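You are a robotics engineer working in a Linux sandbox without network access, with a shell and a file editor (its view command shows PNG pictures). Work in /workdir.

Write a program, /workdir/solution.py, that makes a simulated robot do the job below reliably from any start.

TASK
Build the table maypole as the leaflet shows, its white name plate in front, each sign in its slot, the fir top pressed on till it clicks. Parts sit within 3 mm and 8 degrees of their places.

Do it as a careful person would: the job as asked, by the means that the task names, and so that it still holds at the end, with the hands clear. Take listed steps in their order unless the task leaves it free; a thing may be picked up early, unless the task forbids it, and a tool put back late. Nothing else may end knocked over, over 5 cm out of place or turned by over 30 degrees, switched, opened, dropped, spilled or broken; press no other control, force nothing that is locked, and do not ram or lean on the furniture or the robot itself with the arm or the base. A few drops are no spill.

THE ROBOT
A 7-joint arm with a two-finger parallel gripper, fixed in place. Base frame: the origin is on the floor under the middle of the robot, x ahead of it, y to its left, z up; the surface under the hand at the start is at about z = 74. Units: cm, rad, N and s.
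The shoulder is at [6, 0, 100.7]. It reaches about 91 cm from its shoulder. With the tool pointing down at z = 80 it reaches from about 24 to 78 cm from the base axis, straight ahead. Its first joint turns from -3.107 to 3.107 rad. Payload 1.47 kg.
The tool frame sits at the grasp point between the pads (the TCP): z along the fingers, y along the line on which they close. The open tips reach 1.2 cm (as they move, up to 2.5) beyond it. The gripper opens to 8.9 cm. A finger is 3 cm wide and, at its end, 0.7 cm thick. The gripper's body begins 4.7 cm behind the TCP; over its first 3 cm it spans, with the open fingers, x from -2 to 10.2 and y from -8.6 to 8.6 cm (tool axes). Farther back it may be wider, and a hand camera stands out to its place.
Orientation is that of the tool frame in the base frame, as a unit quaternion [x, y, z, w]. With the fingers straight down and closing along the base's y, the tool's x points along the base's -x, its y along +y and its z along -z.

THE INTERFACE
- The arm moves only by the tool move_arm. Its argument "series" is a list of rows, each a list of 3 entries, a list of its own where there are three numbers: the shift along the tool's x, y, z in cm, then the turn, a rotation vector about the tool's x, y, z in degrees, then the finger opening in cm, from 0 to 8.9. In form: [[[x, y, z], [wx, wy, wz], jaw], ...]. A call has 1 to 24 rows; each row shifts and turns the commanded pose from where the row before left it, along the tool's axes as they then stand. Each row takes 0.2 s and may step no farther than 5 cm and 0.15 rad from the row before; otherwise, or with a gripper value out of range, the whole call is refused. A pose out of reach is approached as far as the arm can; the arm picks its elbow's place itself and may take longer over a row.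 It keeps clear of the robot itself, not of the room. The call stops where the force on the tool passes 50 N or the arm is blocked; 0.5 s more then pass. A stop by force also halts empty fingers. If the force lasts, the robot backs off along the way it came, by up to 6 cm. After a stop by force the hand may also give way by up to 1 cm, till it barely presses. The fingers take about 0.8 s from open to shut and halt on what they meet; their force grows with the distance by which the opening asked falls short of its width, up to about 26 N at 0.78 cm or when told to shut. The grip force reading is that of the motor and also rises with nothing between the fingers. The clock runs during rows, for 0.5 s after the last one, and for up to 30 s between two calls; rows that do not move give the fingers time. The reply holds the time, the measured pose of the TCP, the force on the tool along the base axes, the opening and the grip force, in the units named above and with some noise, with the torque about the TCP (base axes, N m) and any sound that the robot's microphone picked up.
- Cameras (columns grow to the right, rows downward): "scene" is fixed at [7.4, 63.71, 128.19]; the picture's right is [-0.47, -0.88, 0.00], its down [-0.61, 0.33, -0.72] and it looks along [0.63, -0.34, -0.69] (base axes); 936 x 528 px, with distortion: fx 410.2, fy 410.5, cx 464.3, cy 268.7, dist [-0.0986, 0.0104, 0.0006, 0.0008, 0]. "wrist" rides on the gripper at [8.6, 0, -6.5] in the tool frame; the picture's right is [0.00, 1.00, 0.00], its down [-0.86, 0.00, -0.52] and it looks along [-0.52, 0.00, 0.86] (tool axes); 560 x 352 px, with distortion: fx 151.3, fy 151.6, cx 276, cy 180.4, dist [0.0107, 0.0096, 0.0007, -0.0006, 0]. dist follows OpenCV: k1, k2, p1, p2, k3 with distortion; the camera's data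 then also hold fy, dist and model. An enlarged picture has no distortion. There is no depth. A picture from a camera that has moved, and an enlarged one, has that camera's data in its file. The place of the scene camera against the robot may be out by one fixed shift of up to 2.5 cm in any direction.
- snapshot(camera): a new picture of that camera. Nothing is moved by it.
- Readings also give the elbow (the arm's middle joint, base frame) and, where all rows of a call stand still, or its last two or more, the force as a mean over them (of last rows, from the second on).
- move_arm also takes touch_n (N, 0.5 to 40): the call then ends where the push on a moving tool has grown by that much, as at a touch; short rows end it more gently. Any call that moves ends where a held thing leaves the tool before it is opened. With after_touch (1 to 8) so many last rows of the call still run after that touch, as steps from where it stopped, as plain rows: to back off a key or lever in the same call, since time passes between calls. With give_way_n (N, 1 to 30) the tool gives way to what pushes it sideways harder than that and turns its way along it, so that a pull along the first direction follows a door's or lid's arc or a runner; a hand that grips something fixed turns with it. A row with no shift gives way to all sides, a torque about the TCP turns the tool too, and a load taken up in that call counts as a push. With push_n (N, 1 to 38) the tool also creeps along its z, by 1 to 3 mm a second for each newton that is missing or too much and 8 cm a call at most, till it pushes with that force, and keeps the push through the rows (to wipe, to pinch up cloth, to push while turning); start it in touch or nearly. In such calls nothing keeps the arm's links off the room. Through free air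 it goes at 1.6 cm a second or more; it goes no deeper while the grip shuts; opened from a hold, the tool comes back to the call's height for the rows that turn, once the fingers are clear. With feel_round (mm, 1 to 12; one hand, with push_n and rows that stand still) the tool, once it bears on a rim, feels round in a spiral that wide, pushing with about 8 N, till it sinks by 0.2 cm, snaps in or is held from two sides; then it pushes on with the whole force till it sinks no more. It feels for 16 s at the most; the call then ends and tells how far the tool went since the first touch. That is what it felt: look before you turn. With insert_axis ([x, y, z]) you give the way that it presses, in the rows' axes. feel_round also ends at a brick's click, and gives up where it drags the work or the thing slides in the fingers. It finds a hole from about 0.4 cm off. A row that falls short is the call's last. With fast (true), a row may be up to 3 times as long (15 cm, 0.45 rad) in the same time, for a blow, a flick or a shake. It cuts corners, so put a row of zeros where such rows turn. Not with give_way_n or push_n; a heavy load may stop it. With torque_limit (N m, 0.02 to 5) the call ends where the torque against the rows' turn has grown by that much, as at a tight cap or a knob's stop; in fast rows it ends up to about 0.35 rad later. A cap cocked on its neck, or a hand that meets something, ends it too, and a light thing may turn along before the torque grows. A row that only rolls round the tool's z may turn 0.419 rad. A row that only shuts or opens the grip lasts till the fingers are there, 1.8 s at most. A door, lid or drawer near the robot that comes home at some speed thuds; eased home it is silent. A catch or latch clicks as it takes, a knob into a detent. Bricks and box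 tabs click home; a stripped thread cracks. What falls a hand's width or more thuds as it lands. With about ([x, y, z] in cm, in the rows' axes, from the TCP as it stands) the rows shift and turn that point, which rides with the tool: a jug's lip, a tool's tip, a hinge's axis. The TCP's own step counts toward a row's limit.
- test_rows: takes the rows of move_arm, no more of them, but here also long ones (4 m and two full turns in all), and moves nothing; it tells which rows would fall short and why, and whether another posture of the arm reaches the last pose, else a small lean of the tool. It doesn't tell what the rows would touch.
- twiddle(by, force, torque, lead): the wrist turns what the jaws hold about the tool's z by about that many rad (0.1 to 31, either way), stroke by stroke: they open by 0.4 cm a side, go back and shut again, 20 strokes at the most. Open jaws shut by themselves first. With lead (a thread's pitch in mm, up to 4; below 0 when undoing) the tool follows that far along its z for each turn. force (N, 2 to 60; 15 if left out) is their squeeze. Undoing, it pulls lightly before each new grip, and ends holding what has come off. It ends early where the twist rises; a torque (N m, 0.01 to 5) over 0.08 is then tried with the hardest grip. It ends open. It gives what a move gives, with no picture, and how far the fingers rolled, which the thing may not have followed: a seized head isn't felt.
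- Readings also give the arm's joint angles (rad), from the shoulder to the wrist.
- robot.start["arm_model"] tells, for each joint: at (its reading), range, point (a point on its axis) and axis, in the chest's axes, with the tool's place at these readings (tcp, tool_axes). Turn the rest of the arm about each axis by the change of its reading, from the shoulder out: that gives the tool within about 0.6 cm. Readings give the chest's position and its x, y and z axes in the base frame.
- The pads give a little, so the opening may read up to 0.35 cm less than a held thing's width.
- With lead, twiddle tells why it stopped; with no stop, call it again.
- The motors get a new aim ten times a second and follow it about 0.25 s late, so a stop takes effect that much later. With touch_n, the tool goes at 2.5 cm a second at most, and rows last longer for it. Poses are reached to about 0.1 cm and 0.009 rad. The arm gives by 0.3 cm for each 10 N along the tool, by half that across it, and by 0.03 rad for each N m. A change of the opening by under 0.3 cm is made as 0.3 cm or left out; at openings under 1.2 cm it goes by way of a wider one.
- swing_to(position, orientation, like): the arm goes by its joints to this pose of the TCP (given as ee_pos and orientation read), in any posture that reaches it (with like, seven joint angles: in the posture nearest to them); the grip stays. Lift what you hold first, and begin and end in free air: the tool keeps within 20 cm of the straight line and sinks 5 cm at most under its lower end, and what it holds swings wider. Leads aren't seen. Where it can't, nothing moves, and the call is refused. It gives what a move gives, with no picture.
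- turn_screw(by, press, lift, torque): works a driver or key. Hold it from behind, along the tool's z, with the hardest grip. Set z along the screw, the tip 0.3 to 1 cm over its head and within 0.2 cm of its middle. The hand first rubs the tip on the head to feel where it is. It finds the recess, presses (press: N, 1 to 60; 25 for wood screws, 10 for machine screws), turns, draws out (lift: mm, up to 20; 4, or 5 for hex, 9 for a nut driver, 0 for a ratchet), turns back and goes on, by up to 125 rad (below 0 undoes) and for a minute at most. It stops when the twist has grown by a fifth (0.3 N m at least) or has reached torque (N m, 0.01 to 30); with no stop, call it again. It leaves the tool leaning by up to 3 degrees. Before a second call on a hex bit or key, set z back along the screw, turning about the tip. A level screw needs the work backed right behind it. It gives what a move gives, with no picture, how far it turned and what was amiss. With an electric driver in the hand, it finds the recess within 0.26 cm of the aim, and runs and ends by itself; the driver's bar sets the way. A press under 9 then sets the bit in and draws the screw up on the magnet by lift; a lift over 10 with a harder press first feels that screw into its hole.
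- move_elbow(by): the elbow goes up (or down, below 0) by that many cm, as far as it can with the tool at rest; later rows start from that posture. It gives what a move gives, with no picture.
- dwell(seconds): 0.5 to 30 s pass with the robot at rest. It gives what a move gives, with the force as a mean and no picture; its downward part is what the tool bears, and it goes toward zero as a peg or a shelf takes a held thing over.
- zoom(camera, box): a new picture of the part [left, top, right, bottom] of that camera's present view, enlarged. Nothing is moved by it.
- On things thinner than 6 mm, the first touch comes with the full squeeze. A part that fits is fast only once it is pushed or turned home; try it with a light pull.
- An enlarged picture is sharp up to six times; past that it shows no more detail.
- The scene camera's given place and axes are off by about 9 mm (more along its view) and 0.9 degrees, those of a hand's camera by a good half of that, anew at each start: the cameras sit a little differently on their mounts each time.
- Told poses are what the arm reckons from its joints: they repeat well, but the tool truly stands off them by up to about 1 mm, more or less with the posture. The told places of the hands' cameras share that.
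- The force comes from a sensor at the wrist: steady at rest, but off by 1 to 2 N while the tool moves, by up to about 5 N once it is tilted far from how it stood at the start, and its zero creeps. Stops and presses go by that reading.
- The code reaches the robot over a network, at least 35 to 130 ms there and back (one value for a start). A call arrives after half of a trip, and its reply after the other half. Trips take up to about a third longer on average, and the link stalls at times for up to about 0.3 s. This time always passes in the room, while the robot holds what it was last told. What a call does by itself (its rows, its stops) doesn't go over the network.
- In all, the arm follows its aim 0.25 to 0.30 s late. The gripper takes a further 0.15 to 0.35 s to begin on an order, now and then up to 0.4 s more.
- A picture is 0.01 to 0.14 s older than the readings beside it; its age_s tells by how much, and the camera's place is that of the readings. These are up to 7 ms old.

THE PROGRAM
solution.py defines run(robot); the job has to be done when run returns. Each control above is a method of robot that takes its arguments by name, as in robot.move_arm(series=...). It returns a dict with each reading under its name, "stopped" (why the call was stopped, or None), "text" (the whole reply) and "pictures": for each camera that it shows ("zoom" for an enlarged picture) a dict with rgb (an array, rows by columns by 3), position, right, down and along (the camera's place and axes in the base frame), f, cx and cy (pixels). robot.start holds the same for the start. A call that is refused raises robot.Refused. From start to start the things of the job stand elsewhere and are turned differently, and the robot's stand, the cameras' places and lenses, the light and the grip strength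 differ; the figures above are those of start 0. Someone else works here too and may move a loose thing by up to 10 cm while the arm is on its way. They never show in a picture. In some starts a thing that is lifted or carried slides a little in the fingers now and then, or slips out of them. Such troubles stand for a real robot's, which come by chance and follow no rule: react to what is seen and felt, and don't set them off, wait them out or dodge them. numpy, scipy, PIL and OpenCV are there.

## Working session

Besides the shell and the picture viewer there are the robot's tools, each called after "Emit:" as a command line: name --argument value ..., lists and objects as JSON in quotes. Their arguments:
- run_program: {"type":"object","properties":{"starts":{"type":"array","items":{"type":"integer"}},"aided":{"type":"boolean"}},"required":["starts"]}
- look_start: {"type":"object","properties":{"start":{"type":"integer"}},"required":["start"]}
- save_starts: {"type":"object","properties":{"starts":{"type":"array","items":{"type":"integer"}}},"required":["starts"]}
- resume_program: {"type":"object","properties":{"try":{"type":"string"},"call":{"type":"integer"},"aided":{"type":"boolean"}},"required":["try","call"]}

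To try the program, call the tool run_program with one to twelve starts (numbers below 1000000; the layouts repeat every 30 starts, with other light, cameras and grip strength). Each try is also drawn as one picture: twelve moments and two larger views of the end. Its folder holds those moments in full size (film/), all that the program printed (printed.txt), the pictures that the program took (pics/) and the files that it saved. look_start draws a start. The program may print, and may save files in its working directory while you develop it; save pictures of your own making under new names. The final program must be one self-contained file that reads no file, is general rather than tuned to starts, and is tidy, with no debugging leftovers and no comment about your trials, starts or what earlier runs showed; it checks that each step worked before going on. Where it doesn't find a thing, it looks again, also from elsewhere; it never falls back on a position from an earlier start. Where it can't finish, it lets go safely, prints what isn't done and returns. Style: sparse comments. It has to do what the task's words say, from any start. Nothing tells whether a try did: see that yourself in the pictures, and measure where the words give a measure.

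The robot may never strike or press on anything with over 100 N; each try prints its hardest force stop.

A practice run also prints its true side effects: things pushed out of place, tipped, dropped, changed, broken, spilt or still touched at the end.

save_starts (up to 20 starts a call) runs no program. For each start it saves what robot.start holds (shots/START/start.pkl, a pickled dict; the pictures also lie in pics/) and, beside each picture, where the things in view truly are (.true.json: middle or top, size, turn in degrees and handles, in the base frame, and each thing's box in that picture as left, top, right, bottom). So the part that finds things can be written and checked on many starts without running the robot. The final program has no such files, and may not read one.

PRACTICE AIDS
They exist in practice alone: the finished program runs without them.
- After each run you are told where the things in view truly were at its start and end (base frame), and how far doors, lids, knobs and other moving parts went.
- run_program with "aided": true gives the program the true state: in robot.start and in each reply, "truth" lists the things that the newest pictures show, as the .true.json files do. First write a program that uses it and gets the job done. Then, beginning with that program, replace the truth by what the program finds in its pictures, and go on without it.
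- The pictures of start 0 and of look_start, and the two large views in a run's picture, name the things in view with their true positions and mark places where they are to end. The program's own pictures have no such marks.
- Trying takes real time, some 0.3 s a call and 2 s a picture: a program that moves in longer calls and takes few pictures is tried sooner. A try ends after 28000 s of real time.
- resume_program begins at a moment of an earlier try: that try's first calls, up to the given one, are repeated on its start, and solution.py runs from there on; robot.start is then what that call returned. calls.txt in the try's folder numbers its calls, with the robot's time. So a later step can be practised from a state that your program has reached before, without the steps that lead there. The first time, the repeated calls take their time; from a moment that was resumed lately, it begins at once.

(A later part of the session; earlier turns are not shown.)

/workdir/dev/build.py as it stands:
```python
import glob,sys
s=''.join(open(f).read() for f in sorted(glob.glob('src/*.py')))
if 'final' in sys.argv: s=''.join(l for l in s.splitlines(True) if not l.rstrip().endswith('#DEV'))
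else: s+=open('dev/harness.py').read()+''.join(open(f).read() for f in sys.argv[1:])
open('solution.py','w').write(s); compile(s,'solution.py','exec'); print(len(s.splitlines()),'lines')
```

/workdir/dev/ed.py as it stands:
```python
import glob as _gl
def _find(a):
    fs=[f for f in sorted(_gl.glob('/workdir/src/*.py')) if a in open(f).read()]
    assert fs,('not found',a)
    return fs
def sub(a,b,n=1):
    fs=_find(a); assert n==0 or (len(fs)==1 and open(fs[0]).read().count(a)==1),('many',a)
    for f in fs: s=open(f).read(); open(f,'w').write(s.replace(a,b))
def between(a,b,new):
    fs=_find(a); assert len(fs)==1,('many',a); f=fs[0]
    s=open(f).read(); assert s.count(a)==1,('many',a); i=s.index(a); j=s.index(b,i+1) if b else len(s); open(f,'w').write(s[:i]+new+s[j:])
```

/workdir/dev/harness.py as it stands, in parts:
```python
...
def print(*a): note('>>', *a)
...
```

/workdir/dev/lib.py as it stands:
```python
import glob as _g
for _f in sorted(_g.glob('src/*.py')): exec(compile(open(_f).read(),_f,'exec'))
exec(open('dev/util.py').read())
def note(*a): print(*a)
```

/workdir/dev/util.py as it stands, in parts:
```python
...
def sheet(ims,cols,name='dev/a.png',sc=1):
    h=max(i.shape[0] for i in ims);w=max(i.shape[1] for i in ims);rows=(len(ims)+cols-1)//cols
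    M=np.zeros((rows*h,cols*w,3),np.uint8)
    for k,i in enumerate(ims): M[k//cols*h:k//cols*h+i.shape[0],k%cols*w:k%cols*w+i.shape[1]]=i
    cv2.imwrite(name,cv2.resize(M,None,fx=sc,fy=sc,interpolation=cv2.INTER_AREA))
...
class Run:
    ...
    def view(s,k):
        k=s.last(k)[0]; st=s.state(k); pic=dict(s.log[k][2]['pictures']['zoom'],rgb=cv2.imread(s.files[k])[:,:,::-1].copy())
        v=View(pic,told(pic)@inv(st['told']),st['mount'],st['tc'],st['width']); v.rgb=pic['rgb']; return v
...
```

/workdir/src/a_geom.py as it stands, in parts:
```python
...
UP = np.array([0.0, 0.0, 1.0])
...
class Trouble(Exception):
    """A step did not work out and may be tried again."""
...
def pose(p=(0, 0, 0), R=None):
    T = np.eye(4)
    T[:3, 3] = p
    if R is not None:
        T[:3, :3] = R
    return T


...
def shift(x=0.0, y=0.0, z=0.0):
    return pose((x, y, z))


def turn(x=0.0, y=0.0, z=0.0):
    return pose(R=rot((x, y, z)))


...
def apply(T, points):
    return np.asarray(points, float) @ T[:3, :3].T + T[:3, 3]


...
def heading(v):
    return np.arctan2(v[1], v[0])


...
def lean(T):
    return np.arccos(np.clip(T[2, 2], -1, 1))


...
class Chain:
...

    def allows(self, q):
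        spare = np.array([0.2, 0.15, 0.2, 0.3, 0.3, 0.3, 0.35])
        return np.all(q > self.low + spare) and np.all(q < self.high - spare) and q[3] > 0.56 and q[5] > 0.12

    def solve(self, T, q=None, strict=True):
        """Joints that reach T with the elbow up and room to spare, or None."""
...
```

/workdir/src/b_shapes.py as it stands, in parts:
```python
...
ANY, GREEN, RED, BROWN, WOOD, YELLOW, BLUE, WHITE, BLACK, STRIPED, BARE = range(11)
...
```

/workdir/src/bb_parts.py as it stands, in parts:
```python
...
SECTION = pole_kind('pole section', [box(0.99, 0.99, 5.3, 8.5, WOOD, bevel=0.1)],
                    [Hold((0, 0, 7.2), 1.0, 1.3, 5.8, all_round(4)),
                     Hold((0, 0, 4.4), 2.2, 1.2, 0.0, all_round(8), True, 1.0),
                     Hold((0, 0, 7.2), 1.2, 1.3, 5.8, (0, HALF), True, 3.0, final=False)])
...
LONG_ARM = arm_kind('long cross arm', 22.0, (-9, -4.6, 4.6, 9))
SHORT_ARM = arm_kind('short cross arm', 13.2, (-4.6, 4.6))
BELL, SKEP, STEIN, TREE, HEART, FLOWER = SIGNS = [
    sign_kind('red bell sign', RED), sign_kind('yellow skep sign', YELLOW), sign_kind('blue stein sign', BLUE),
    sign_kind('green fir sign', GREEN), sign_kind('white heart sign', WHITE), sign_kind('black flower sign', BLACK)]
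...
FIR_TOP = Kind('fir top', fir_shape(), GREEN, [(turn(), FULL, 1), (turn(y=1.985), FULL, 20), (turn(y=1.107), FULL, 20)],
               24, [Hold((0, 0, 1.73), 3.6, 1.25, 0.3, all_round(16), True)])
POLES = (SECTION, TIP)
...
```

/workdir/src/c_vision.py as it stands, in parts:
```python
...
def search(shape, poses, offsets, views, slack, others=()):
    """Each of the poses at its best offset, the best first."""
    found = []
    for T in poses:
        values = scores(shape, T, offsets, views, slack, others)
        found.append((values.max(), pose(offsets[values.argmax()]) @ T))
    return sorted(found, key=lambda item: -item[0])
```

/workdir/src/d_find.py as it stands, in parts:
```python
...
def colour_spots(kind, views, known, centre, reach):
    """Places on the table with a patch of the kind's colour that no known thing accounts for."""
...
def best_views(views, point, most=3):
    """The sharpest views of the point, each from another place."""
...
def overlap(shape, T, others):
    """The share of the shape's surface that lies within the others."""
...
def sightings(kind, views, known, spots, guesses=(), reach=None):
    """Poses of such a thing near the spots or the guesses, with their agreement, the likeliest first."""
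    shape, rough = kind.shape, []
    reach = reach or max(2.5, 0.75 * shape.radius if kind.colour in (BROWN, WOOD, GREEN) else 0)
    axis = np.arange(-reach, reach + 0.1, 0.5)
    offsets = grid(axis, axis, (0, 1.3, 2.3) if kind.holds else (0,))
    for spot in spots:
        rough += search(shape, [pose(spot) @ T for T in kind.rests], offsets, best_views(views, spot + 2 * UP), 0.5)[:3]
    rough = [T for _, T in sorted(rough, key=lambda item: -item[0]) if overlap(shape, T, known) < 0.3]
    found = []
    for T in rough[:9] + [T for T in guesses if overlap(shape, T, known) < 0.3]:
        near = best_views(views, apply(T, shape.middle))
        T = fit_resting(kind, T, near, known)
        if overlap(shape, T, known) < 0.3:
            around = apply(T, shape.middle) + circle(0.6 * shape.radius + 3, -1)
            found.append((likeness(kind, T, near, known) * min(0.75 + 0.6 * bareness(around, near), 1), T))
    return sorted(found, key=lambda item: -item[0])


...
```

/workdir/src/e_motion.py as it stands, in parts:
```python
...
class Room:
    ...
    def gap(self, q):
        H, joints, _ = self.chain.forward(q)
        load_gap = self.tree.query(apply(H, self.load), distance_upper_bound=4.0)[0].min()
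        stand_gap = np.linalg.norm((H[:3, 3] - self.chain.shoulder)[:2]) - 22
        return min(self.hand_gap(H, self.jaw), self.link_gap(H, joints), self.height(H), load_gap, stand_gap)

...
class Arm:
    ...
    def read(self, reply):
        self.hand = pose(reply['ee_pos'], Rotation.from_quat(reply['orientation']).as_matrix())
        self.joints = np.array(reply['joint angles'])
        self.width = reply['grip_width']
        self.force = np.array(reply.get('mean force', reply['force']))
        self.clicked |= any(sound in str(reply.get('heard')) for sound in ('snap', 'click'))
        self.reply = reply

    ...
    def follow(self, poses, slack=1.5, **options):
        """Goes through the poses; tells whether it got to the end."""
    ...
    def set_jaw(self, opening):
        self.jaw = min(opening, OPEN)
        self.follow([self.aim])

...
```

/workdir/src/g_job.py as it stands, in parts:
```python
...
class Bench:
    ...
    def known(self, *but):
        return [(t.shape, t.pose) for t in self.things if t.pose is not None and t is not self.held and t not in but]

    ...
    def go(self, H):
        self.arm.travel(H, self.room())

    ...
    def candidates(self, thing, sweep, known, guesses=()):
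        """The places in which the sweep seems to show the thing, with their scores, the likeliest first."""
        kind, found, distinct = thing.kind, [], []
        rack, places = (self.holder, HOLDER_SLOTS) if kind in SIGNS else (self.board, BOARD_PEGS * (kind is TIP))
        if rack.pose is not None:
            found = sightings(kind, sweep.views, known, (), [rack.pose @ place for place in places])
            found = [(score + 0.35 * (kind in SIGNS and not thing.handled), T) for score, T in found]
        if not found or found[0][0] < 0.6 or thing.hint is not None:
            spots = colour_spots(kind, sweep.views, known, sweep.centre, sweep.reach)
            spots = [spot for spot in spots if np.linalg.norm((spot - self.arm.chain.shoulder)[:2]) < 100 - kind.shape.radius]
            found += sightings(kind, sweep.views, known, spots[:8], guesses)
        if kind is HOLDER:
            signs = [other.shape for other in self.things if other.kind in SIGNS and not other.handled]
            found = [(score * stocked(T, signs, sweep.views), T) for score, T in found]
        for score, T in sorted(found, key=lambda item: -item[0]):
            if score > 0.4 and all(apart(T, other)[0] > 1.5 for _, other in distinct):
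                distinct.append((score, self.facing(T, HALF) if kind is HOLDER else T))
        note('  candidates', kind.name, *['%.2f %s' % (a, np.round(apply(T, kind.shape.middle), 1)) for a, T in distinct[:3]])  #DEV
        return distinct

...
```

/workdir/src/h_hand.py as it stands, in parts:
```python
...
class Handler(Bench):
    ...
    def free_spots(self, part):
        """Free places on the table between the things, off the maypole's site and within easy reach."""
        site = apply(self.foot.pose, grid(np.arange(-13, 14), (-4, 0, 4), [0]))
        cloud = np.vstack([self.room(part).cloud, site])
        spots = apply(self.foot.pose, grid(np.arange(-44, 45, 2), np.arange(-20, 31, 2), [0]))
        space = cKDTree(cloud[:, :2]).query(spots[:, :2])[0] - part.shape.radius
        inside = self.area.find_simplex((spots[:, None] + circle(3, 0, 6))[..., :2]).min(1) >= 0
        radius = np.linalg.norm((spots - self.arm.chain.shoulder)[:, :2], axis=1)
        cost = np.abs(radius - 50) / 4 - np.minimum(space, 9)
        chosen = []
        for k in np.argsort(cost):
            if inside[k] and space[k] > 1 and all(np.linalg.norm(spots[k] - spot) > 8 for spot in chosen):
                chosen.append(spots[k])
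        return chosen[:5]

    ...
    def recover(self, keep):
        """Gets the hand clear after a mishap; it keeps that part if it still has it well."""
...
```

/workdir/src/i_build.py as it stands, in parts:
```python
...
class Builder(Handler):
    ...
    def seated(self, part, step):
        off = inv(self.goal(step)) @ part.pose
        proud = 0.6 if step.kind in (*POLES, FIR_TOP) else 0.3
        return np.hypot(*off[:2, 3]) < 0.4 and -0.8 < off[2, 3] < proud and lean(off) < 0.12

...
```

View /workdir/dev/a.png

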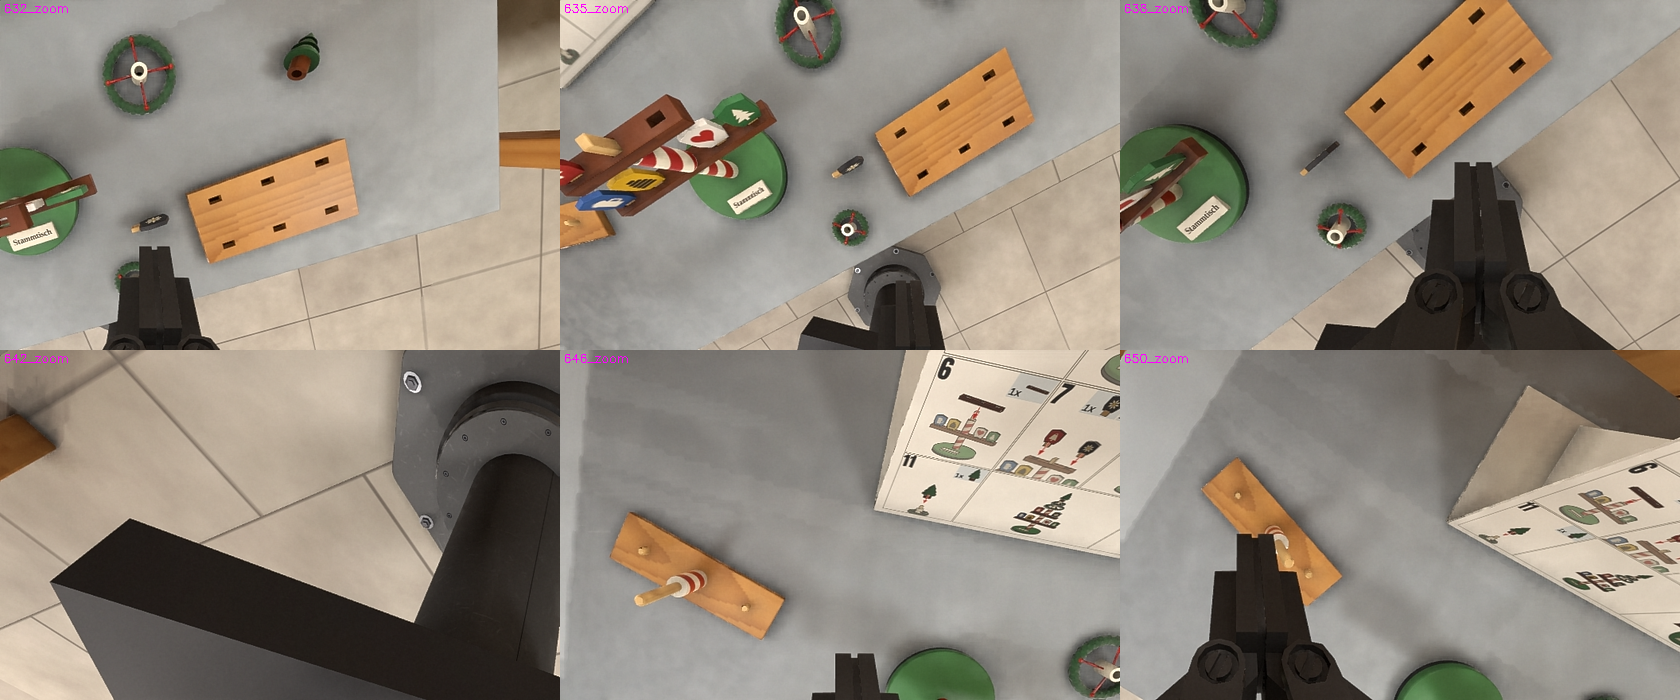

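```bash
cd /workdir && cat > /tmp/a.py <<'E'
exec(open('dev/lib.py').read())
R=Run('021_start24')
zs=[z for z in R.zooms if 581<z<=590]; V=[R.view(z) for z in zs]; known=R.known(590)
sp=colour_spots(FLOWER,V,known,np.array([52.6,13.7,73.84]),24); print(np.array(sp).round(1))
for a,T in sightings(FLOWER,V,known,[np.array([46.1,19.6,73.84])])[:4]: print(a,apply(T,FLOWER.shape.middle),np.degrees(lean(T)))
sheet([np.uint8(255*np.dstack([v.colours[BLACK],v.colours[BARE]*0.5,v.colours[WOOD]])) for v in V[::2]],3,sc=0.8)
E
python3 /tmp/a.py
```

```text
[[ 28.6   9.7  73.8]
 [ 61.1  31.7  73.8]
 [ 46.6  19.2  73.8]
 [ 33.6   8.2  73.8]
 [ 64.1  27.7  73.8]
 [ 38.1  18.7  73.8]
 [ 29.1 -10.3  73.8]
 [ 73.1  13.7  73.8]
 [ 58.6  26.2  73.8]
 [ 45.6  -0.8  73.8]
 [ 49.6  33.2  73.8]
 [ 46.6  28.7  73.8]
 [ 57.1  12.2  73.8]
 [ 53.6  15.7  73.8]
 [ 63.6   6.2  73.8]]
0.6694242293290491 [46.129 19.559 75.629] 90.0612568689661
0.5520393467878527 [46.078 19.554 75.561] 65.87907401297143
0.478625363294975 [46.289 19.345 76.324] 163.4788672990081
```

View /workdir/dev/a.png

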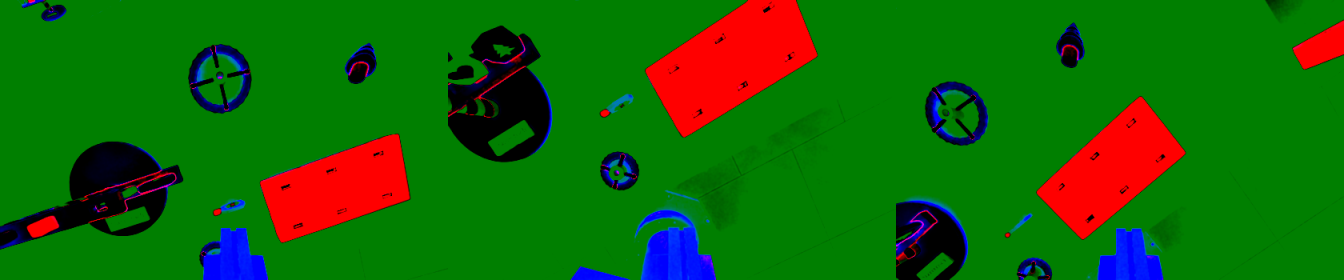

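```bash
cd /workdir && python3 - <<'E'
exec(open('dev/ed.py').read())
sub("""    for spot in spots:
        rough += search(shape, [pose(spot) @ T for T in kind.rests], offsets, best_views(views, spot + 2 * UP), 0.5)[:3]
    rough = [T for _, T in sorted(rough, key=lambda item: -item[0]) if overlap(shape, T, known) < 0.3]
    found = []
    for T in rough[:9] + [T for T in guesses if overlap(shape, T, known) < 0.3]:
""","""    for spot in spots:
        fits = search(shape, [pose(spot) @ T for T in kind.rests], offsets, best_views(views, spot + 2 * UP), 0.5)[:6]
        fits = [(score, T) for score, T in fits if overlap(shape, T, known) < 0.3]
        rough += [(score - 0.07 * k, T) for k, (score, T) in enumerate(fits)]
    rough = [T for _, T in sorted(rough, key=lambda item: -item[0])]
    found = []
    for T in rough[:16] + [T for T in guesses if overlap(shape, T, known) < 0.3]:
""")
sub("if np.linalg.norm((spot - self.arm.chain.shoulder)[:2]) < 100 - kind.shape.radius]","if 27 < self.arm.chain.range(spot) < 100 - kind.shape.radius]")
sub("""    def allows(self, q):""","""    def range(self, p):
        return np.linalg.norm((p - self.shoulder)[..., :2], axis=-1)

    def allows(self, q):""")
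sub("np.linalg.norm((H[:3, 3] - self.chain.shoulder)[:2]) - 22","self.chain.range(H[:3, 3]) - 22")
sub("""        radius = np.linalg.norm((spots - self.arm.chain.shoulder)[:, :2], axis=1)
        cost = np.abs(radius - 50) / 4""","""        cost = np.abs(self.arm.chain.range(spots) - 50) / 4""")
sub("proud = 0.6 if step.kind in (*POLES, FIR_TOP) else 0.3","proud = 0.6 if step.kind in (*POLES, FIR_TOP) else 0.45 if part in self.built else 0.3")
sub("np.hypot(*off[:2, 3]) < 0.4 and","np.hypot(*off[:2, 3]) < 0.5 and")
E
cat > dev/x_drop.py <<'E'
_take = Builder.take
DROPPED = set(); RNG = []
def take(self, part, grip):
    _take(self, part, grip)
    if not RNG: RNG.append(np.random.default_rng(int(abs(self.eyes.mount[0, 3]) * 1e5) % 9973))
    rng, arm = RNG[0], self.arm
    if part in DROPPED or rng.random() > CHANCE(part.kind): DROPPED.add(part); return
    DROPPED.add(part)
    side = heading((self.foot.pose @ shift(y=10) - arm.hand)[:3, 3]) + rng.normal() * 0.7
    room = self.room()
    for _ in range(60):
        H = pose(apply(turn(z=side), (rng.uniform(1, 16), 0, rng.uniform(1, 10)))) @ arm.aim @ turn(*rng.normal(size=3) * (0.2, 0.25, 0.5))
        q = arm.chain.solve(H)
        if q is not None and room.gap(q) > 2.5: break
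    else: return
    self.go(H)
    w = arm.width
    arm.set_jaw(w + 2.5); arm.follow([arm.aim] * 5); arm.set_jaw(0)
    note('INJECT drop from', np.round(apply(arm.hand @ self.in_hand, part.shape.middle), 1), [(t['centre'], t['tilt']) for t in arm.reply['truth'] if part.kind.name in t['name']])
    raise Trouble('dropped')
Builder.take = take
_persist = Builder.persist
def persist(self, task, part, *a):
    if getattr(part, 'given_up', 0): return
    try: _persist(self, task, part, *a)
    except Trouble as t:
        if part.kind not in SIGNS: raise
        print('Stopped with sign', t); part.given_up = 1; self.recover(None)
Builder.persist = persist
CHANCE = lambda kind: 1 if kind in SIGNS else 0.35 if kind in (SECTION, LONG_ARM, SHORT_ARM) else 0.7
E
python3 dev/build.py dev/x_drop.py
cat > /tmp/a.py <<'E'
exec(open('dev/lib.py').read())
R=Run('021_start24')
for a,b,r in ((581,590,24),(594,620,62),(638,663,62)):
    V=[R.view(z) for z in R.zooms if a<z<=b]; known=R.known(590)
    sp=colour_spots(FLOWER,V,known,np.array([52.6,13.7,73.84]),r); sp=[s for s in sp if 27<np.hypot(s[0]-6,s[1])<97]; print(np.array(sp[:10])[:,:2].round().tolist())
    t=time.time()
    for a,T in sightings(FLOWER,V,known,sp[:8])[:3]: print(a,apply(T,FLOWER.shape.middle),np.degrees(lean(T)))
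    print(time.time()-t)
E
python3 /tmp/a.py
```

```text
2083 lines
[[61.0, 32.0], [47.0, 19.0], [34.0, 8.0], [64.0, 28.0], [38.0, 19.0], [73.0, 14.0], [59.0, 26.0], [46.0, -1.0], [50.0, 33.0], [47.0, 29.0]]
0.6700350647496963 [46.13  19.559 75.628] 90.05975423435714
0.5642185774710154 [37.026 17.225 74.141] 90.00485882231116
0.5522316134851221 [46.082 19.551 75.551] 65.87897425604018
3.5215628147125244
[[28.0, 18.0], [15.0, 29.0], [38.0, 19.0], [96.0, 5.0], [72.0, 14.0], [39.0, 16.0], [61.0, 32.0], [61.0, 26.0], [97.0, -3.0], [45.0, -5.0]]
0.37280186137417515 [37.028 17.783 75.45 ] 90.0566978518833
0.37176597978498227 [98.048  7.362 75.491] 90.00510003051686
0.3634024939572632 [98.758  6.132 74.169] 89.97039728245282
3.6875081062316895
[[27.0, -18.0], [102.0, 11.0], [93.0, -3.0], [38.0, 19.0], [37.0, 16.0], [90.0, -0.0], [58.0, 30.0], [48.0, -8.0], [24.0, 23.0], [65.0, 28.0]]
0.5237507774994845 [ 29.615 -16.179  75.493] 65.88909798541164
0.4668550574674822 [ 29.265 -15.713  75.55 ] 90.00449332803336
0.4408395820722435 [99.162  8.54  75.427] 89.99040248742764
3.194179058074951
```

```bash
cd /workdir && ls && ls src dev && wc -l src/*.py solution.py
```

```text
dev
pics
runs
shots
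solution.py
src
start0
dev:
D.pkl
a.png
b.png
base0.py
build.py
calls.py
col.py
dims0.py
ed.py
harness.py
keep.py
layouts.pkl
lib.py
m0.png
m1.png
m2.png
m3.png
m4.png
mendstat.py
mont.py
mounts.pkl
mounts2.pkl
mounts3.pkl
phys.py
pic.py
plan_all.py
show.sh
sum.py
survey.py
t1.py
t10.py
t2.py
t3.py
t4.py
t5.py
t6.py
t7.py
t8.py
t9.py
t_inhand.py
util.py
x_drop.py
x_press.py
zs.py

src:
a_geom.py
b_shapes.py
bb_parts.py
c_vision.py
d_find.py
e_motion.py
f_plan.py
g_job.py
h_hand.py
i_build.py
   173 src/a_geom.py
   160 src/b_shapes.py
   176 src/bb_parts.py
   234 src/c_vision.py
   193 src/d_find.py
   176 src/e_motion.py
   165 src/f_plan.py
   249 src/g_job.py
   167 src/h_hand.py
   317 src/i_build.py
  2083 solution.py
  4093 total
```

```bash
cd /workdir && cat src/a_geom.py src/b_shapes.py src/bb_parts.py
```

```text
"""Builds the table maypole. Lengths are in cm, angles in rad; poses are 4 x 4 matrices."""
import itertools
from collections import namedtuple

import cv2
import numpy as np
from scipy.optimize import least_squares
from scipy.sparse.csgraph import dijkstra
from scipy.spatial import Delaunay, cKDTree
from scipy.spatial.transform import Rotation

UP = np.array([0.0, 0.0, 1.0])
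QUARTER, HALF, FULL = np.pi / 2, np.pi, 2 * np.pi
TABLE = 74.0
OPEN = 8.9
BERTH = 0.45  # kept from tall things, which tip over unfelt
CAMERA = np.array([8.6, 0.0, -6.5])  # in the tool's frame
LEVERS = np.array([55, 55, 30, 45, 25, 28, 12.0])  # about how far the hand goes for a rad of each joint


class Trouble(Exception):
    """A step did not work out and may be tried again."""


class NoWay(Trouble):
    """The arm cannot get there; it has not moved."""


class BadGrip(Trouble):
    """The held part has to be put down and taken anew."""


class Lost(Trouble):
    """A part was looked for everywhere in vain."""


# ---------------------------------------------------------------- geometry

def pose(p=(0, 0, 0), R=None):
    T = np.eye(4)
    T[:3, 3] = p
    if R is not None:
        T[:3, :3] = R
    return T


def rot(vector):
    return cv2.Rodrigues(np.asarray(vector, float))[0]


def rotvec(R):
    return Rotation.from_matrix(R).as_rotvec()


def shift(x=0.0, y=0.0, z=0.0):
    return pose((x, y, z))


def turn(x=0.0, y=0.0, z=0.0):
    return pose(R=rot((x, y, z)))


def inv(T):
    return pose(-T[:3, :3].T @ T[:3, 3], T[:3, :3].T)


def apply(T, points):
    return np.asarray(points, float) @ T[:3, :3].T + T[:3, 3]


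def unit(v):
    return v / np.maximum(np.linalg.norm(v, axis=-1, keepdims=True), 1e-12)


def dot(a, b):
    return np.einsum('...i,...i->...', a, b)


def wrap(angle, period=2 * np.pi):
    return (angle + period / 2) % period - period / 2


def heading(v):
    return np.arctan2(v[1], v[0])


def azimuth(H):
    """Where the hand's camera side points."""
    return heading(H[:3, 1]) + QUARTER


def lean(T):
    return np.arccos(np.clip(T[2, 2], -1, 1))


def apart(A, B):
    """Distance and angle between two poses."""
    return np.linalg.norm(A[:3, 3] - B[:3, 3]), np.linalg.norm(rotvec(A[:3, :3].T @ B[:3, :3]))


def blend(A, B, t):
    return pose(A[:3, 3] + t * (B[:3, 3] - A[:3, 3]), A[:3, :3] @ rot(t * rotvec(A[:3, :3].T @ B[:3, :3])))


def hand_pose(p, side, tilt=0.0):
    """Fingers down, the camera towards that side, the fingers leaning that way by tilt."""
    return pose(p) @ turn(z=side) @ turn(y=-tilt) @ turn(x=np.pi)


def ramp(x, zero, one):
    return np.clip((x - zero) / (one - zero), 0, 1)


def grid(*axes):
    return np.array(list(itertools.product(*axes)), float)


class Chain:
    """Kinematics of the arm."""

    def __init__(self, start):
        model = start['arm_model']
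        chest = pose(start['chest position'], np.array(start['chest axes']).T)
        self.at = np.array(model['at'])
        self.low, self.high = np.array(model['range']).T
        self.points = apply(chest, model['point'])
        self.axes = unit(np.array(model['axis']) @ chest[:3, :3].T)
        self.tool = chest @ pose(model['tcp'], Rotation.from_matrix(np.array(model['tool_axes']).T).as_matrix())
        self.shoulder = self.points[0]

    def forward(self, q):
        """The tool's pose, and a point and the axis of each joint."""
        R, p = np.eye(3), np.zeros(3)
        points, axes = np.empty((7, 3)), np.empty((7, 3))
        for i in range(7):
            points[i], axes[i] = R @ self.points[i] + p, R @ self.axes[i]
            R = R @ rot(self.axes[i] * (q[i] - self.at[i]))
            p = points[i] - R @ self.points[i]
        return pose(p, R) @ self.tool, points, axes

    def bearing(self, p):
        return heading(np.asarray(p)[:2] - self.shoulder[:2])

    def range(self, p):
        return np.linalg.norm((p - self.shoulder)[..., :2], axis=-1)

    def allows(self, q):
        spare = np.array([0.2, 0.15, 0.2, 0.3, 0.3, 0.3, 0.35])
        return np.all(q > self.low + spare) and np.all(q < self.high - spare) and q[3] > 0.56 and q[5] > 0.12

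    def solve(self, T, q=None, strict=True):
        """Joints that reach T with the elbow up and room to spare, or None."""
        if np.linalg.norm(T[:3, 3] - 24.7 * T[:3, 2] - self.shoulder) > 73:
            return None
        fresh = q is None
        if fresh:
            q = np.array([self.bearing(T[:3, 3] - 22 * T[:3, 2]), 0.3, 0, 1.7, 0, 1.1, 0])
            first = self.forward(q)[0]
            q[6] = wrap(heading(first[:3, 1]) - heading(T[:3, 1]))
        q = np.array(q, float)
        q[2] = 0.0
        free = [0, 1, 3, 4, 5, 6]
        for _ in range(30):
            now, points, axes = self.forward(q)
            error = np.r_[(T[:3, 3] - now[:3, 3]) / 30, cv2.Rodrigues(T[:3, :3] @ now[:3, :3].T)[0].ravel()]
            if error @ error < 1e-7:
                if fresh:
                    q[6] = wrap(q[6])
                return q if self.allows(q) or not strict else None
            J = np.hstack([np.cross(axes, now[:3, 3] - points) / 30, axes]).T[:, free]
            step = np.linalg.solve(J.T @ J + 1e-3 * np.eye(6), J.T @ error)
            q[free] += step * min(1.0, 0.5 / np.abs(step).max())
        return None


# ---------------------------------------------------------------- shapes

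ANY, GREEN, RED, BROWN, WOOD, YELLOW, BLUE, WHITE, BLACK, STRIPED, BARE = range(11)


def circle(radius, z, n=40):
    a = np.arange(n) * 2 * np.pi / n
    return np.c_[radius * np.cos(a), radius * np.sin(a), np.full(n, z)]


def rectangle(sx, sy, z, x=0.0, y=0.0):
    return np.array([[x + i * sx / 2, y + j * sy / 2, z] for i, j in ((1, 1), (-1, 1), (-1, -1), (1, -1))])


def spaced(a, b, gap):
    n = max(1, int(np.linalg.norm(b - a) / gap + 0.47))
    return a + (b - a) * ((np.arange(n) + 0.5) / n)[:, None]


class Solid:
    """A convex body between two like polygons. Its edges count in a fit with the given weight."""

    def __init__(self, low, high, colour, bevel=0.0, weight=1.0, capped=True):
        self.low, self.high = low, high
        self.colour, self.bevel, self.weight, self.capped = colour, bevel, weight, capped
        self.smooth = len(low) > 7
        self.corners = np.vstack([low, high])
        self.middle = self.corners.mean(0)
        self.radius = np.linalg.norm(self.corners - self.middle, axis=1).max()
        cap = np.cross(low[1] - low[0], low[2] - low[1])
        normals = unit(np.vstack([np.cross(np.roll(low, -1, 0) - low, high - low), cap, cap]))
        anchors = np.vstack([low, low[0], high[0]])
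        self.normals = normals * np.sign(dot(normals, anchors - self.middle))[:, None]
        self.offsets = dot(self.normals, anchors)

    def edges(self, gap):
        n, rows = len(self.low), []
        for i in range(n):
            lines = [(self.low[i], self.high[i], (i - 1) % n, not self.smooth)]
            if self.capped:
                lines += [(ring[i], ring[(i + 1) % n], n + k, True) for k, ring in enumerate((self.low, self.high))]
            for a, b, other, sharp in lines:
                n1, n2 = self.normals[i], self.normals[other]
                points = spaced(a, b, gap)
                weight = self.weight * np.linalg.norm(b - a) / len(points)
                rows.append(edge_rows(points, unit(b - a), n1, n2, -n1 - n2, self.colour, weight, sharp,
                                      self.bevel * sharp))
        return np.vstack(rows)

    def skin(self, gap, rng):
        """Points spread over the surface, with their normals."""
        low, high, n = self.low, self.high, len(self.low)
        low2, high2, side = np.roll(low, -1, 0), np.roll(high, -1, 0), np.arange(n)
        fans = [(low, low2, high, side), (high, high2, low2, side)]
        if self.capped:
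            fans += [(low, low2, np.tile(low.mean(0), (n, 1)), np.full(n, n)),
                     (high, high2, np.tile(high.mean(0), (n, 1)), np.full(n, n + 1))]
        a, b, c, face = (np.concatenate(column) for column in zip(*fans))
        area = np.cumsum(np.linalg.norm(np.cross(b - a, c - a), axis=1) / 2)
        count = int(area[-1] / gap ** 2) + 1
        k = np.searchsorted(area, (np.arange(count) + 0.5) / count * area[-1])
        s, t = np.sqrt(rng.random((count, 1))), rng.random((count, 1))
        return a[k] + s * (b[k] - a[k] + t * (c[k] - b[k])), self.normals[face[k]]

    def distance(self, points):
        """A lower bound of the distance; below zero inside."""
        return (points @ self.normals.T - self.offsets).max(1)

    def hides(self, eye, points, grow):
        rays = eye - points
        off = np.linalg.norm(np.cross(self.middle - points, unit(rays)), axis=1)
        near = np.flatnonzero(off < self.radius + grow)
        hidden = np.zeros(len(points), bool)
        if len(near):
            rate = rays[near] @ self.normals.T
            t = (self.offsets + grow - points[near] @ self.normals.T) / np.where(rate == 0, 1e-12, rate)
            enter = np.where(rate < 0, t, 0).max(1, initial=0)
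            hidden[near] = enter < np.where(rate >= 0, t, 1).min(1, initial=1)
        return hidden


def edge_rows(points, tangent, n1, n2, inward, colour, weight, sharp=True, bevel=0.0):
    vectors = [np.broadcast_to(v, points.shape) for v in (tangent, n1, n2, unit(inward))]
    return np.hstack([points, *vectors, np.tile([colour, weight, sharp, bevel], (len(points), 1))])


def box(sx, sy, z0, z1, colour, x=0.0, y=0.0, **options):
    return Solid(rectangle(sx, sy, z0, x, y), rectangle(sx, sy, z1, x, y), colour, **options)


def cone(r0, z0, r1, z1, colour, n=40, **options):
    return Solid(circle(r0, z0, n), circle(r1, z1, n), colour, **options)


def rod(a, b, radius, colour, **options):
    u = unit(np.cross(b - a, UP))
    ring = circle(radius, 0, 8)[:, :2] @ np.array([u, unit(np.cross(b - a, u))])
    return Solid(a + ring, b + ring, colour, capped=False, **options)


def rim(outline, normal=UP, gap=0.12, weight=1.0):
    """Edges of a hole in a flat face."""
    rows = []
    for a, b in zip(outline, np.roll(outline, -1, 0)):
        points = spaced(a, b, gap)
        rows.append(edge_rows(points, unit(b - a), normal, normal, (a + b) / 2 - outline.mean(0), ANY,
                              weight * np.linalg.norm(b - a) / len(points)))
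    return np.vstack(rows)


class Shape:
    """A thing as the cameras see it: edges, coloured surface points and the solids that hide them."""

    def __init__(self, solids, marks=(), paint=None, gap=0.15):
        self.solids = solids
        self.corners = np.vstack([s.corners for s in solids])
        self.middle = (self.corners.min(0) + self.corners.max(0)) / 2
        self.radius = np.linalg.norm(self.corners - self.middle, axis=1).max()
        self.edges = np.vstack([s.edges(gap) for s in solids] + list(marks))
        self.edges = self.edges[self.edges[:, 16] > 0]
        rng = np.random.default_rng(0)
        skins = [s.skin(1.7 * gap, rng) for s in solids]
        points, normals = (np.vstack(column) for column in zip(*skins))
        colours = np.concatenate([np.full(len(p), s.colour) for s, (p, _) in zip(solids, skins)])
        if paint:
            colours = paint(points, normals, colours)
        keep = rng.permutation(np.flatnonzero(self.distance(points + 0.02 * normals) > 0))
        self.points, self.normals, self.colours = points[keep], normals[keep], colours[keep]
        cloud = np.vstack([self.corners, self.edges[:, :3], self.points])
        self.cloud = cloud[np.unique(np.round(cloud / (3 * gap)), axis=0, return_index=True)[1]]

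    def distance(self, points):
        return np.min([s.distance(points) for s in self.solids], axis=0)

    def bottom(self, T):
        return apply(T, self.corners)[:, 2].min()

    def top(self, T):
        return apply(T, self.corners)[:, 2].max()

    def hides(self, eye, points, grow=-0.012):
        return np.any([s.hides(eye, points, grow) for s in self.solids], axis=0)


def pole_shape(top, body=5.5, radius=1.107, pitch=2.68, phase=1.75, share=0.49):
    """A white rod with one red band wound round it, and the given top."""
    marks = []
    for start, inward in ((0.0, UP), (share, -UP)):
        z = np.arange(0.15, body - 0.15, 0.04)
        a = 2 * np.pi * (z / pitch - start) - phase
        out = np.c_[np.cos(a), np.sin(a), 0 * a]
        tangent = unit(np.cross(UP, out) * 2 * np.pi * radius + pitch * UP)
        marks.append(edge_rows(radius * out + np.outer(z, UP), tangent, out, out, inward, RED, 0.1))

    def paint(p, n, colours):
        band = (p[:, 2] / pitch - (np.arctan2(p[:, 1], p[:, 0]) + phase) / (2 * np.pi)) % 1 < share
        return np.where(colours == STRIPED, np.where(band & (np.abs(n[:, 2]) < 0.5), RED, WHITE), colours)
    return Shape([cone(radius, 0, radius, body, STRIPED)] + top, marks, paint)


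def foot_shape():
    return Shape([cone(6.98, 0, 6.98, 0.65, BLACK, 96, weight=0.3), cone(6.99, 0.65, 6.98, 1.68, GREEN, 96, weight=0.5),
                  cone(6.95, 1.68, 2, 2.35, GREEN, 24, weight=0), box(1, 1, 2.35, 4.17, WOOD, bevel=0.1, weight=2),
                  box(6.23, 2.2, 2.35, 2.51, WHITE, y=-4.3, bevel=0.04)], gap=0.2)


def board_shape():
    pegs = [Solid(circle(0.42, 1.15, 12) + (x, 0, 0), circle(0.42, 2.35, 12) + (x, 0, 0), WOOD) for x in (-6.5, 6.5)]
    return Shape([box(19.9, 5.9, 0, 1.15, WOOD)] + pegs, gap=0.2)


def leaflet_shape():
    sheet = np.array([(-21, -9.6, 0.45), (21, -9.6, 0.45), (21, 5.4, 26.5), (-21, 5.4, 26.5)])
    prop = np.array([(0, -9.0, 0), (0, 9.65, 0), (0, 2.5, 20)])
    return Shape([Solid(sheet, sheet + (0, 0.1, -0.05), WHITE),
                  Solid(prop - (17, 0, 0), prop + (17, 0, 0), ANY, weight=0)], gap=0.4)


def arm_shape(length, slots):
    holes = [rectangle(1.1, 1.1, 1.18)] + [rectangle(1.5, 0.7, 1.18, x) for x in slots]
    return Shape([box(length - 0.08, 1.97, 0, 1.18, BROWN)], [rim(hole) for hole in holes])


def sign_shape(colour):
    half = [(1.19, 0, 1.1), (1.7, 0, 2.27), (1.7, 0, 4.48)]
    face = np.array(half + [(0, 0, 4.98)] + [(-x, y, z) for x, y, z in half[::-1]])

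    def paint(p, n, colours):
        return np.where((np.abs(p[:, 0]) < 1.25) & (np.abs(p[:, 2] - 3.05) < 1.35), ANY, colours)
    shape = Shape([Solid(face - (0, 0.295, 0), face + (0, 0.295, 0), colour, bevel=0.06),
                   box(1.38, 0.59, 0, 1.1, WOOD, bevel=0.06)], paint=paint, gap=0.11)
    shape.cloud[:, 0] *= 0.85  # a sign yields a little in its slot
    return shape


def wreath_shape(radius):
    tube = circle(0.545, 0, 10)[:, [0, 2, 1]] + (radius, 0, 0.6)
    ring = [Solid(apply(turn(z=a), tube), apply(turn(z=a + np.pi / 8), tube), GREEN, capped=False, weight=0.2)
            for a in np.arange(16) * np.pi / 8]
    spokes = [rod(*apply(turn(z=a), [(0.9, 0, 1.6), (radius - 0.17, 0, 1.16)]), 0.12, RED, weight=0.4)
              for a in (np.arange(4) + 0.5) * np.pi / 2]
    return Shape([cone(0.9, 0, 0.9, 2.8, WHITE)] + ring + spokes, [rim(circle(0.54, 2.8))])


def fir_shape():
    return Shape([cone(1.0, 0, 1.0, 1.6, BROWN), cone(1.8, 1.6, 1.8, 1.86, GREEN), cone(1.8, 1.86, 1.1, 2.9, GREEN),
                  cone(1.5, 2.9, 0.7, 4.2, GREEN), cone(1.0, 4.2, 0.06, 5.8, GREEN)], gap=0.12)


def tip_reach(jaw):
    """How far the finger tips stand beyond the TCP."""
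    return np.sqrt(5.5 ** 2 - (jaw / 2 - 0.9) ** 2) - 3.0


def finger_poses(jaw):
    return [turn(z=a) @ shift(0, jaw / 2, tip_reach(jaw)) for a in (0, np.pi)]


FINGER = Shape([box(3.2, 0.8, -4, 0, BLACK, y=0.4), box(3.2, 1.5, -6, -2, BLACK, y=0.75)], gap=0.5)


# ---------------------------------------------------------------- the kit

# The pads close on point, reach depth beyond it and stay above floor; only a final hold serves to set the part.
# The hand comes from the part's top, or from the side that a roll about the part's x axis leads to.
Hold = namedtuple('Hold', 'point width depth floor yaws round cost final roll', defaults=(False, 0.0, True, 0.0))


def all_round(n):
    return tuple(np.arange(n) * FULL / n)


class Kind:
    """A sort of thing: its telling colour, the ways it may lie, its symmetry and how it may be held.

    A rest is a turn, the angle after which its heading repeats, and the number of headings to try.
    """

    def __init__(self, name, shape, colour, rests, folds=1, holds=()):
        self.name, self.shape, self.colour, self.folds, self.holds = name, shape, colour, folds, holds
        self.round = any(hold.round for hold in holds)
        self.ups = np.array([R[2, :3] for R, _, _ in rests])
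        self.rests = [self.grounded(turn(z=k * period / n) @ R) for R, period, n in rests for k in range(n)]

    def grounded(self, T):
        """The pose shifted so that the thing rests on the origin."""
        return shift(*-apply(T, self.shape.middle)[:2], -self.shape.bottom(T)) @ T

    def levelled(self, T):
        """The pose turned into the nearest rest."""
        ups = apply(turn(z=heading(T[2]) + np.pi), self.ups) if self.round else self.ups
        up = T[:3, :3] @ ups[np.argmax(ups @ T[2, :3])]
        centre = pose(apply(T, self.shape.middle))
        return centre @ turn(*unit(np.cross(up, UP)) * np.arccos(min(up[2], 1))) @ inv(centre) @ T


def pole_kind(name, top, holds):
    rests = [(turn(), FULL, 8)] + [(turn(y=QUARTER) @ turn(z=k * FULL / 3), FULL, 20) for k in range(3)]
    return Kind(name, pole_shape(top), RED, rests, 4, holds)


def arm_kind(name, length, slots):
    rests = [(turn(), HALF, int(1.6 * length)), (turn(x=QUARTER), HALF, int(1.6 * length)), (turn(x=-QUARTER), HALF, 0)]
    places = np.arange(-3, 4) * (length / 6 - 0.6)
    holds = [Hold((x, 0, 0.7), 2.0, 0.52, 0.0, (0, HALF), cost=0.1 * abs(x), final=x == 0) for x in places]
    holds += [Hold((x, -0.5 * way, 0.59), 1.2, 0.35, 0.0, (0, HALF), cost=0.1 * abs(x), final=False, roll=way * QUARTER)
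              for x in places for way in (1, -1)]
    return Kind(name, arm_shape(length, slots), BROWN, rests, 2, holds)


def sign_kind(name, colour):
    rests = [(turn(), HALF, 0), (turn(x=QUARTER), FULL, 20), (turn(x=-QUARTER), FULL, 0)]
    rests += [(turn(y=way * a), FULL, 12 * (way > 0)) for a in (1.15, QUARTER, 2.855) for way in (1, -1)]
    holds = [Hold((0, 0, 3.6), 3.4, 0.5, 0.0, (QUARTER, -QUARTER)),
             Hold((0, 0, 3.5), 0.6, 1.25, 0.0, (0, HALF), cost=0.8)]
    holds += [Hold((0, 0, 2.49), 5.0, 0.5, 0.0, (0, HALF), cost=5, final=False, roll=roll) for roll in (QUARTER, -QUARTER)]
    return Kind(name, sign_shape(colour), colour, rests, 2, holds)


def wreath_kind(name, radius):
    hold = Hold((0, 0, 2.4), 1.8, 0.55, 1.8, all_round(16), True)
    return Kind(name, wreath_shape(radius), GREEN, [(turn(), QUARTER, 6)], 4, [hold])


FOOT = Kind('foot', foot_shape(), GREEN, [(turn(), FULL, 24)])
LEAFLET = Kind('leaflet', leaflet_shape(), WHITE, [(turn(), FULL, 0)])
HOLDER = Kind('sign holder', Shape([box(19.94, 9.94, 0, 1.6, WOOD)], gap=0.2), WOOD, [(turn(), HALF, 30)])
BOARD = Kind('peg board', board_shape(), WOOD, [(turn(), HALF, 30)])
SECTION = pole_kind('pole section', [box(0.99, 0.99, 5.3, 8.5, WOOD, bevel=0.1)],
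                    [Hold((0, 0, 7.2), 1.0, 1.3, 5.8, all_round(4)),
                     Hold((0, 0, 4.4), 2.2, 1.2, 0.0, all_round(8), True, 1.0),
                     Hold((0, 0, 7.2), 1.2, 1.3, 5.8, (0, HALF), True, 3.0, final=False)])
TIP = pole_kind('pole tip', [cone(0.5, 5.5, 0.5, 12.3, WOOD, weight=0.5), cone(0.5, 12.3, 0.35, 12.5, WOOD, weight=0.2)],
                [Hold((0, 0, 7.2), 1.0, 1.3, 5.8, all_round(16), True),
                 Hold((0, 0, 4.4), 2.2, 1.2, 0.0, all_round(8), True, 1.0)])
DOWEL = Shape([cone(0.5, 0, 0.5, 1.7, WOOD, capped=False)], gap=0.1)
LONG_ARM = arm_kind('long cross arm', 22.0, (-9, -4.6, 4.6, 9))
SHORT_ARM = arm_kind('short cross arm', 13.2, (-4.6, 4.6))
BELL, SKEP, STEIN, TREE, HEART, FLOWER = SIGNS = [
    sign_kind('red bell sign', RED), sign_kind('yellow skep sign', YELLOW), sign_kind('blue stein sign', BLUE),
    sign_kind('green fir sign', GREEN), sign_kind('white heart sign', WHITE), sign_kind('black flower sign', BLACK)]
LARGE_WREATH, SMALL_WREATH = wreath_kind('large wreath', 3.68), wreath_kind('small wreath', 2.27)
FIR_TOP = Kind('fir top', fir_shape(), GREEN, [(turn(), FULL, 1), (turn(y=1.985), FULL, 20), (turn(y=1.107), FULL, 20)],
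               24, [Hold((0, 0, 1.73), 3.6, 1.25, 0.3, all_round(16), True)])
POLES = (SECTION, TIP)
SLABS = (HOLDER, BOARD, LONG_ARM, SHORT_ARM)
HOLDER_SLOTS = [shift(x, y, 0.5) for x in (-6.8, 0, 6.8) for y in (-3.2, 3.2)]
BOARD_PEGS = [shift(x, 0, 1.2) @ turn(z=a) for x in (-6.5, 0, 6.5) for a in all_round(4)]

# The leaflet's steps: the part, the step that brought the part it goes on (0 is the foot),
# its seat on that part, and how far it slides in.
Step = namedtuple('Step', 'kind on seat depth')
STEPS = [Step(SECTION, 0, shift(z=2.4), 1.8), Step(LONG_ARM, 1, shift(z=5.5), 3.0),
         Step(SKEP, 2, shift(-4.6, 0, 0.1), 1.1), Step(HEART, 2, shift(4.6, 0, 0.1), 1.1),
         Step(STEIN, 2, shift(-9, 0, 0.1), 1.1), Step(TREE, 2, shift(9, 0, 0.1), 1.1),
         Step(SECTION, 1, shift(z=6.7), 1.8), Step(SHORT_ARM, 7, shift(z=5.5), 3.0),
         Step(BELL, 8, shift(-4.6, 0, 0.1), 1.1), Step(FLOWER, 8, shift(4.6, 0, 0.1), 1.1),
         Step(TIP, 7, shift(z=6.7), 1.8), Step(LARGE_WREATH, 11, shift(z=5.5), 7.0),
         Step(SMALL_WREATH, 11, shift(z=8.3), 4.2), Step(FIR_TOP, 11, shift(z=11.1), 1.4)]


class Thing:
    def __init__(self, kind):
        self.kind = kind
        self.shape = Shape(kind.shape.solids) if kind is TIP else kind.shape  # followed by its outline alone
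        self.pose = self.hint = None
        self.handled, self.touch_ups = False, 0

    @property
    def middle(self):
        return apply(self.pose, self.shape.middle)

    def lose(self):
        self.hint, self.pose = self.middle, None
```

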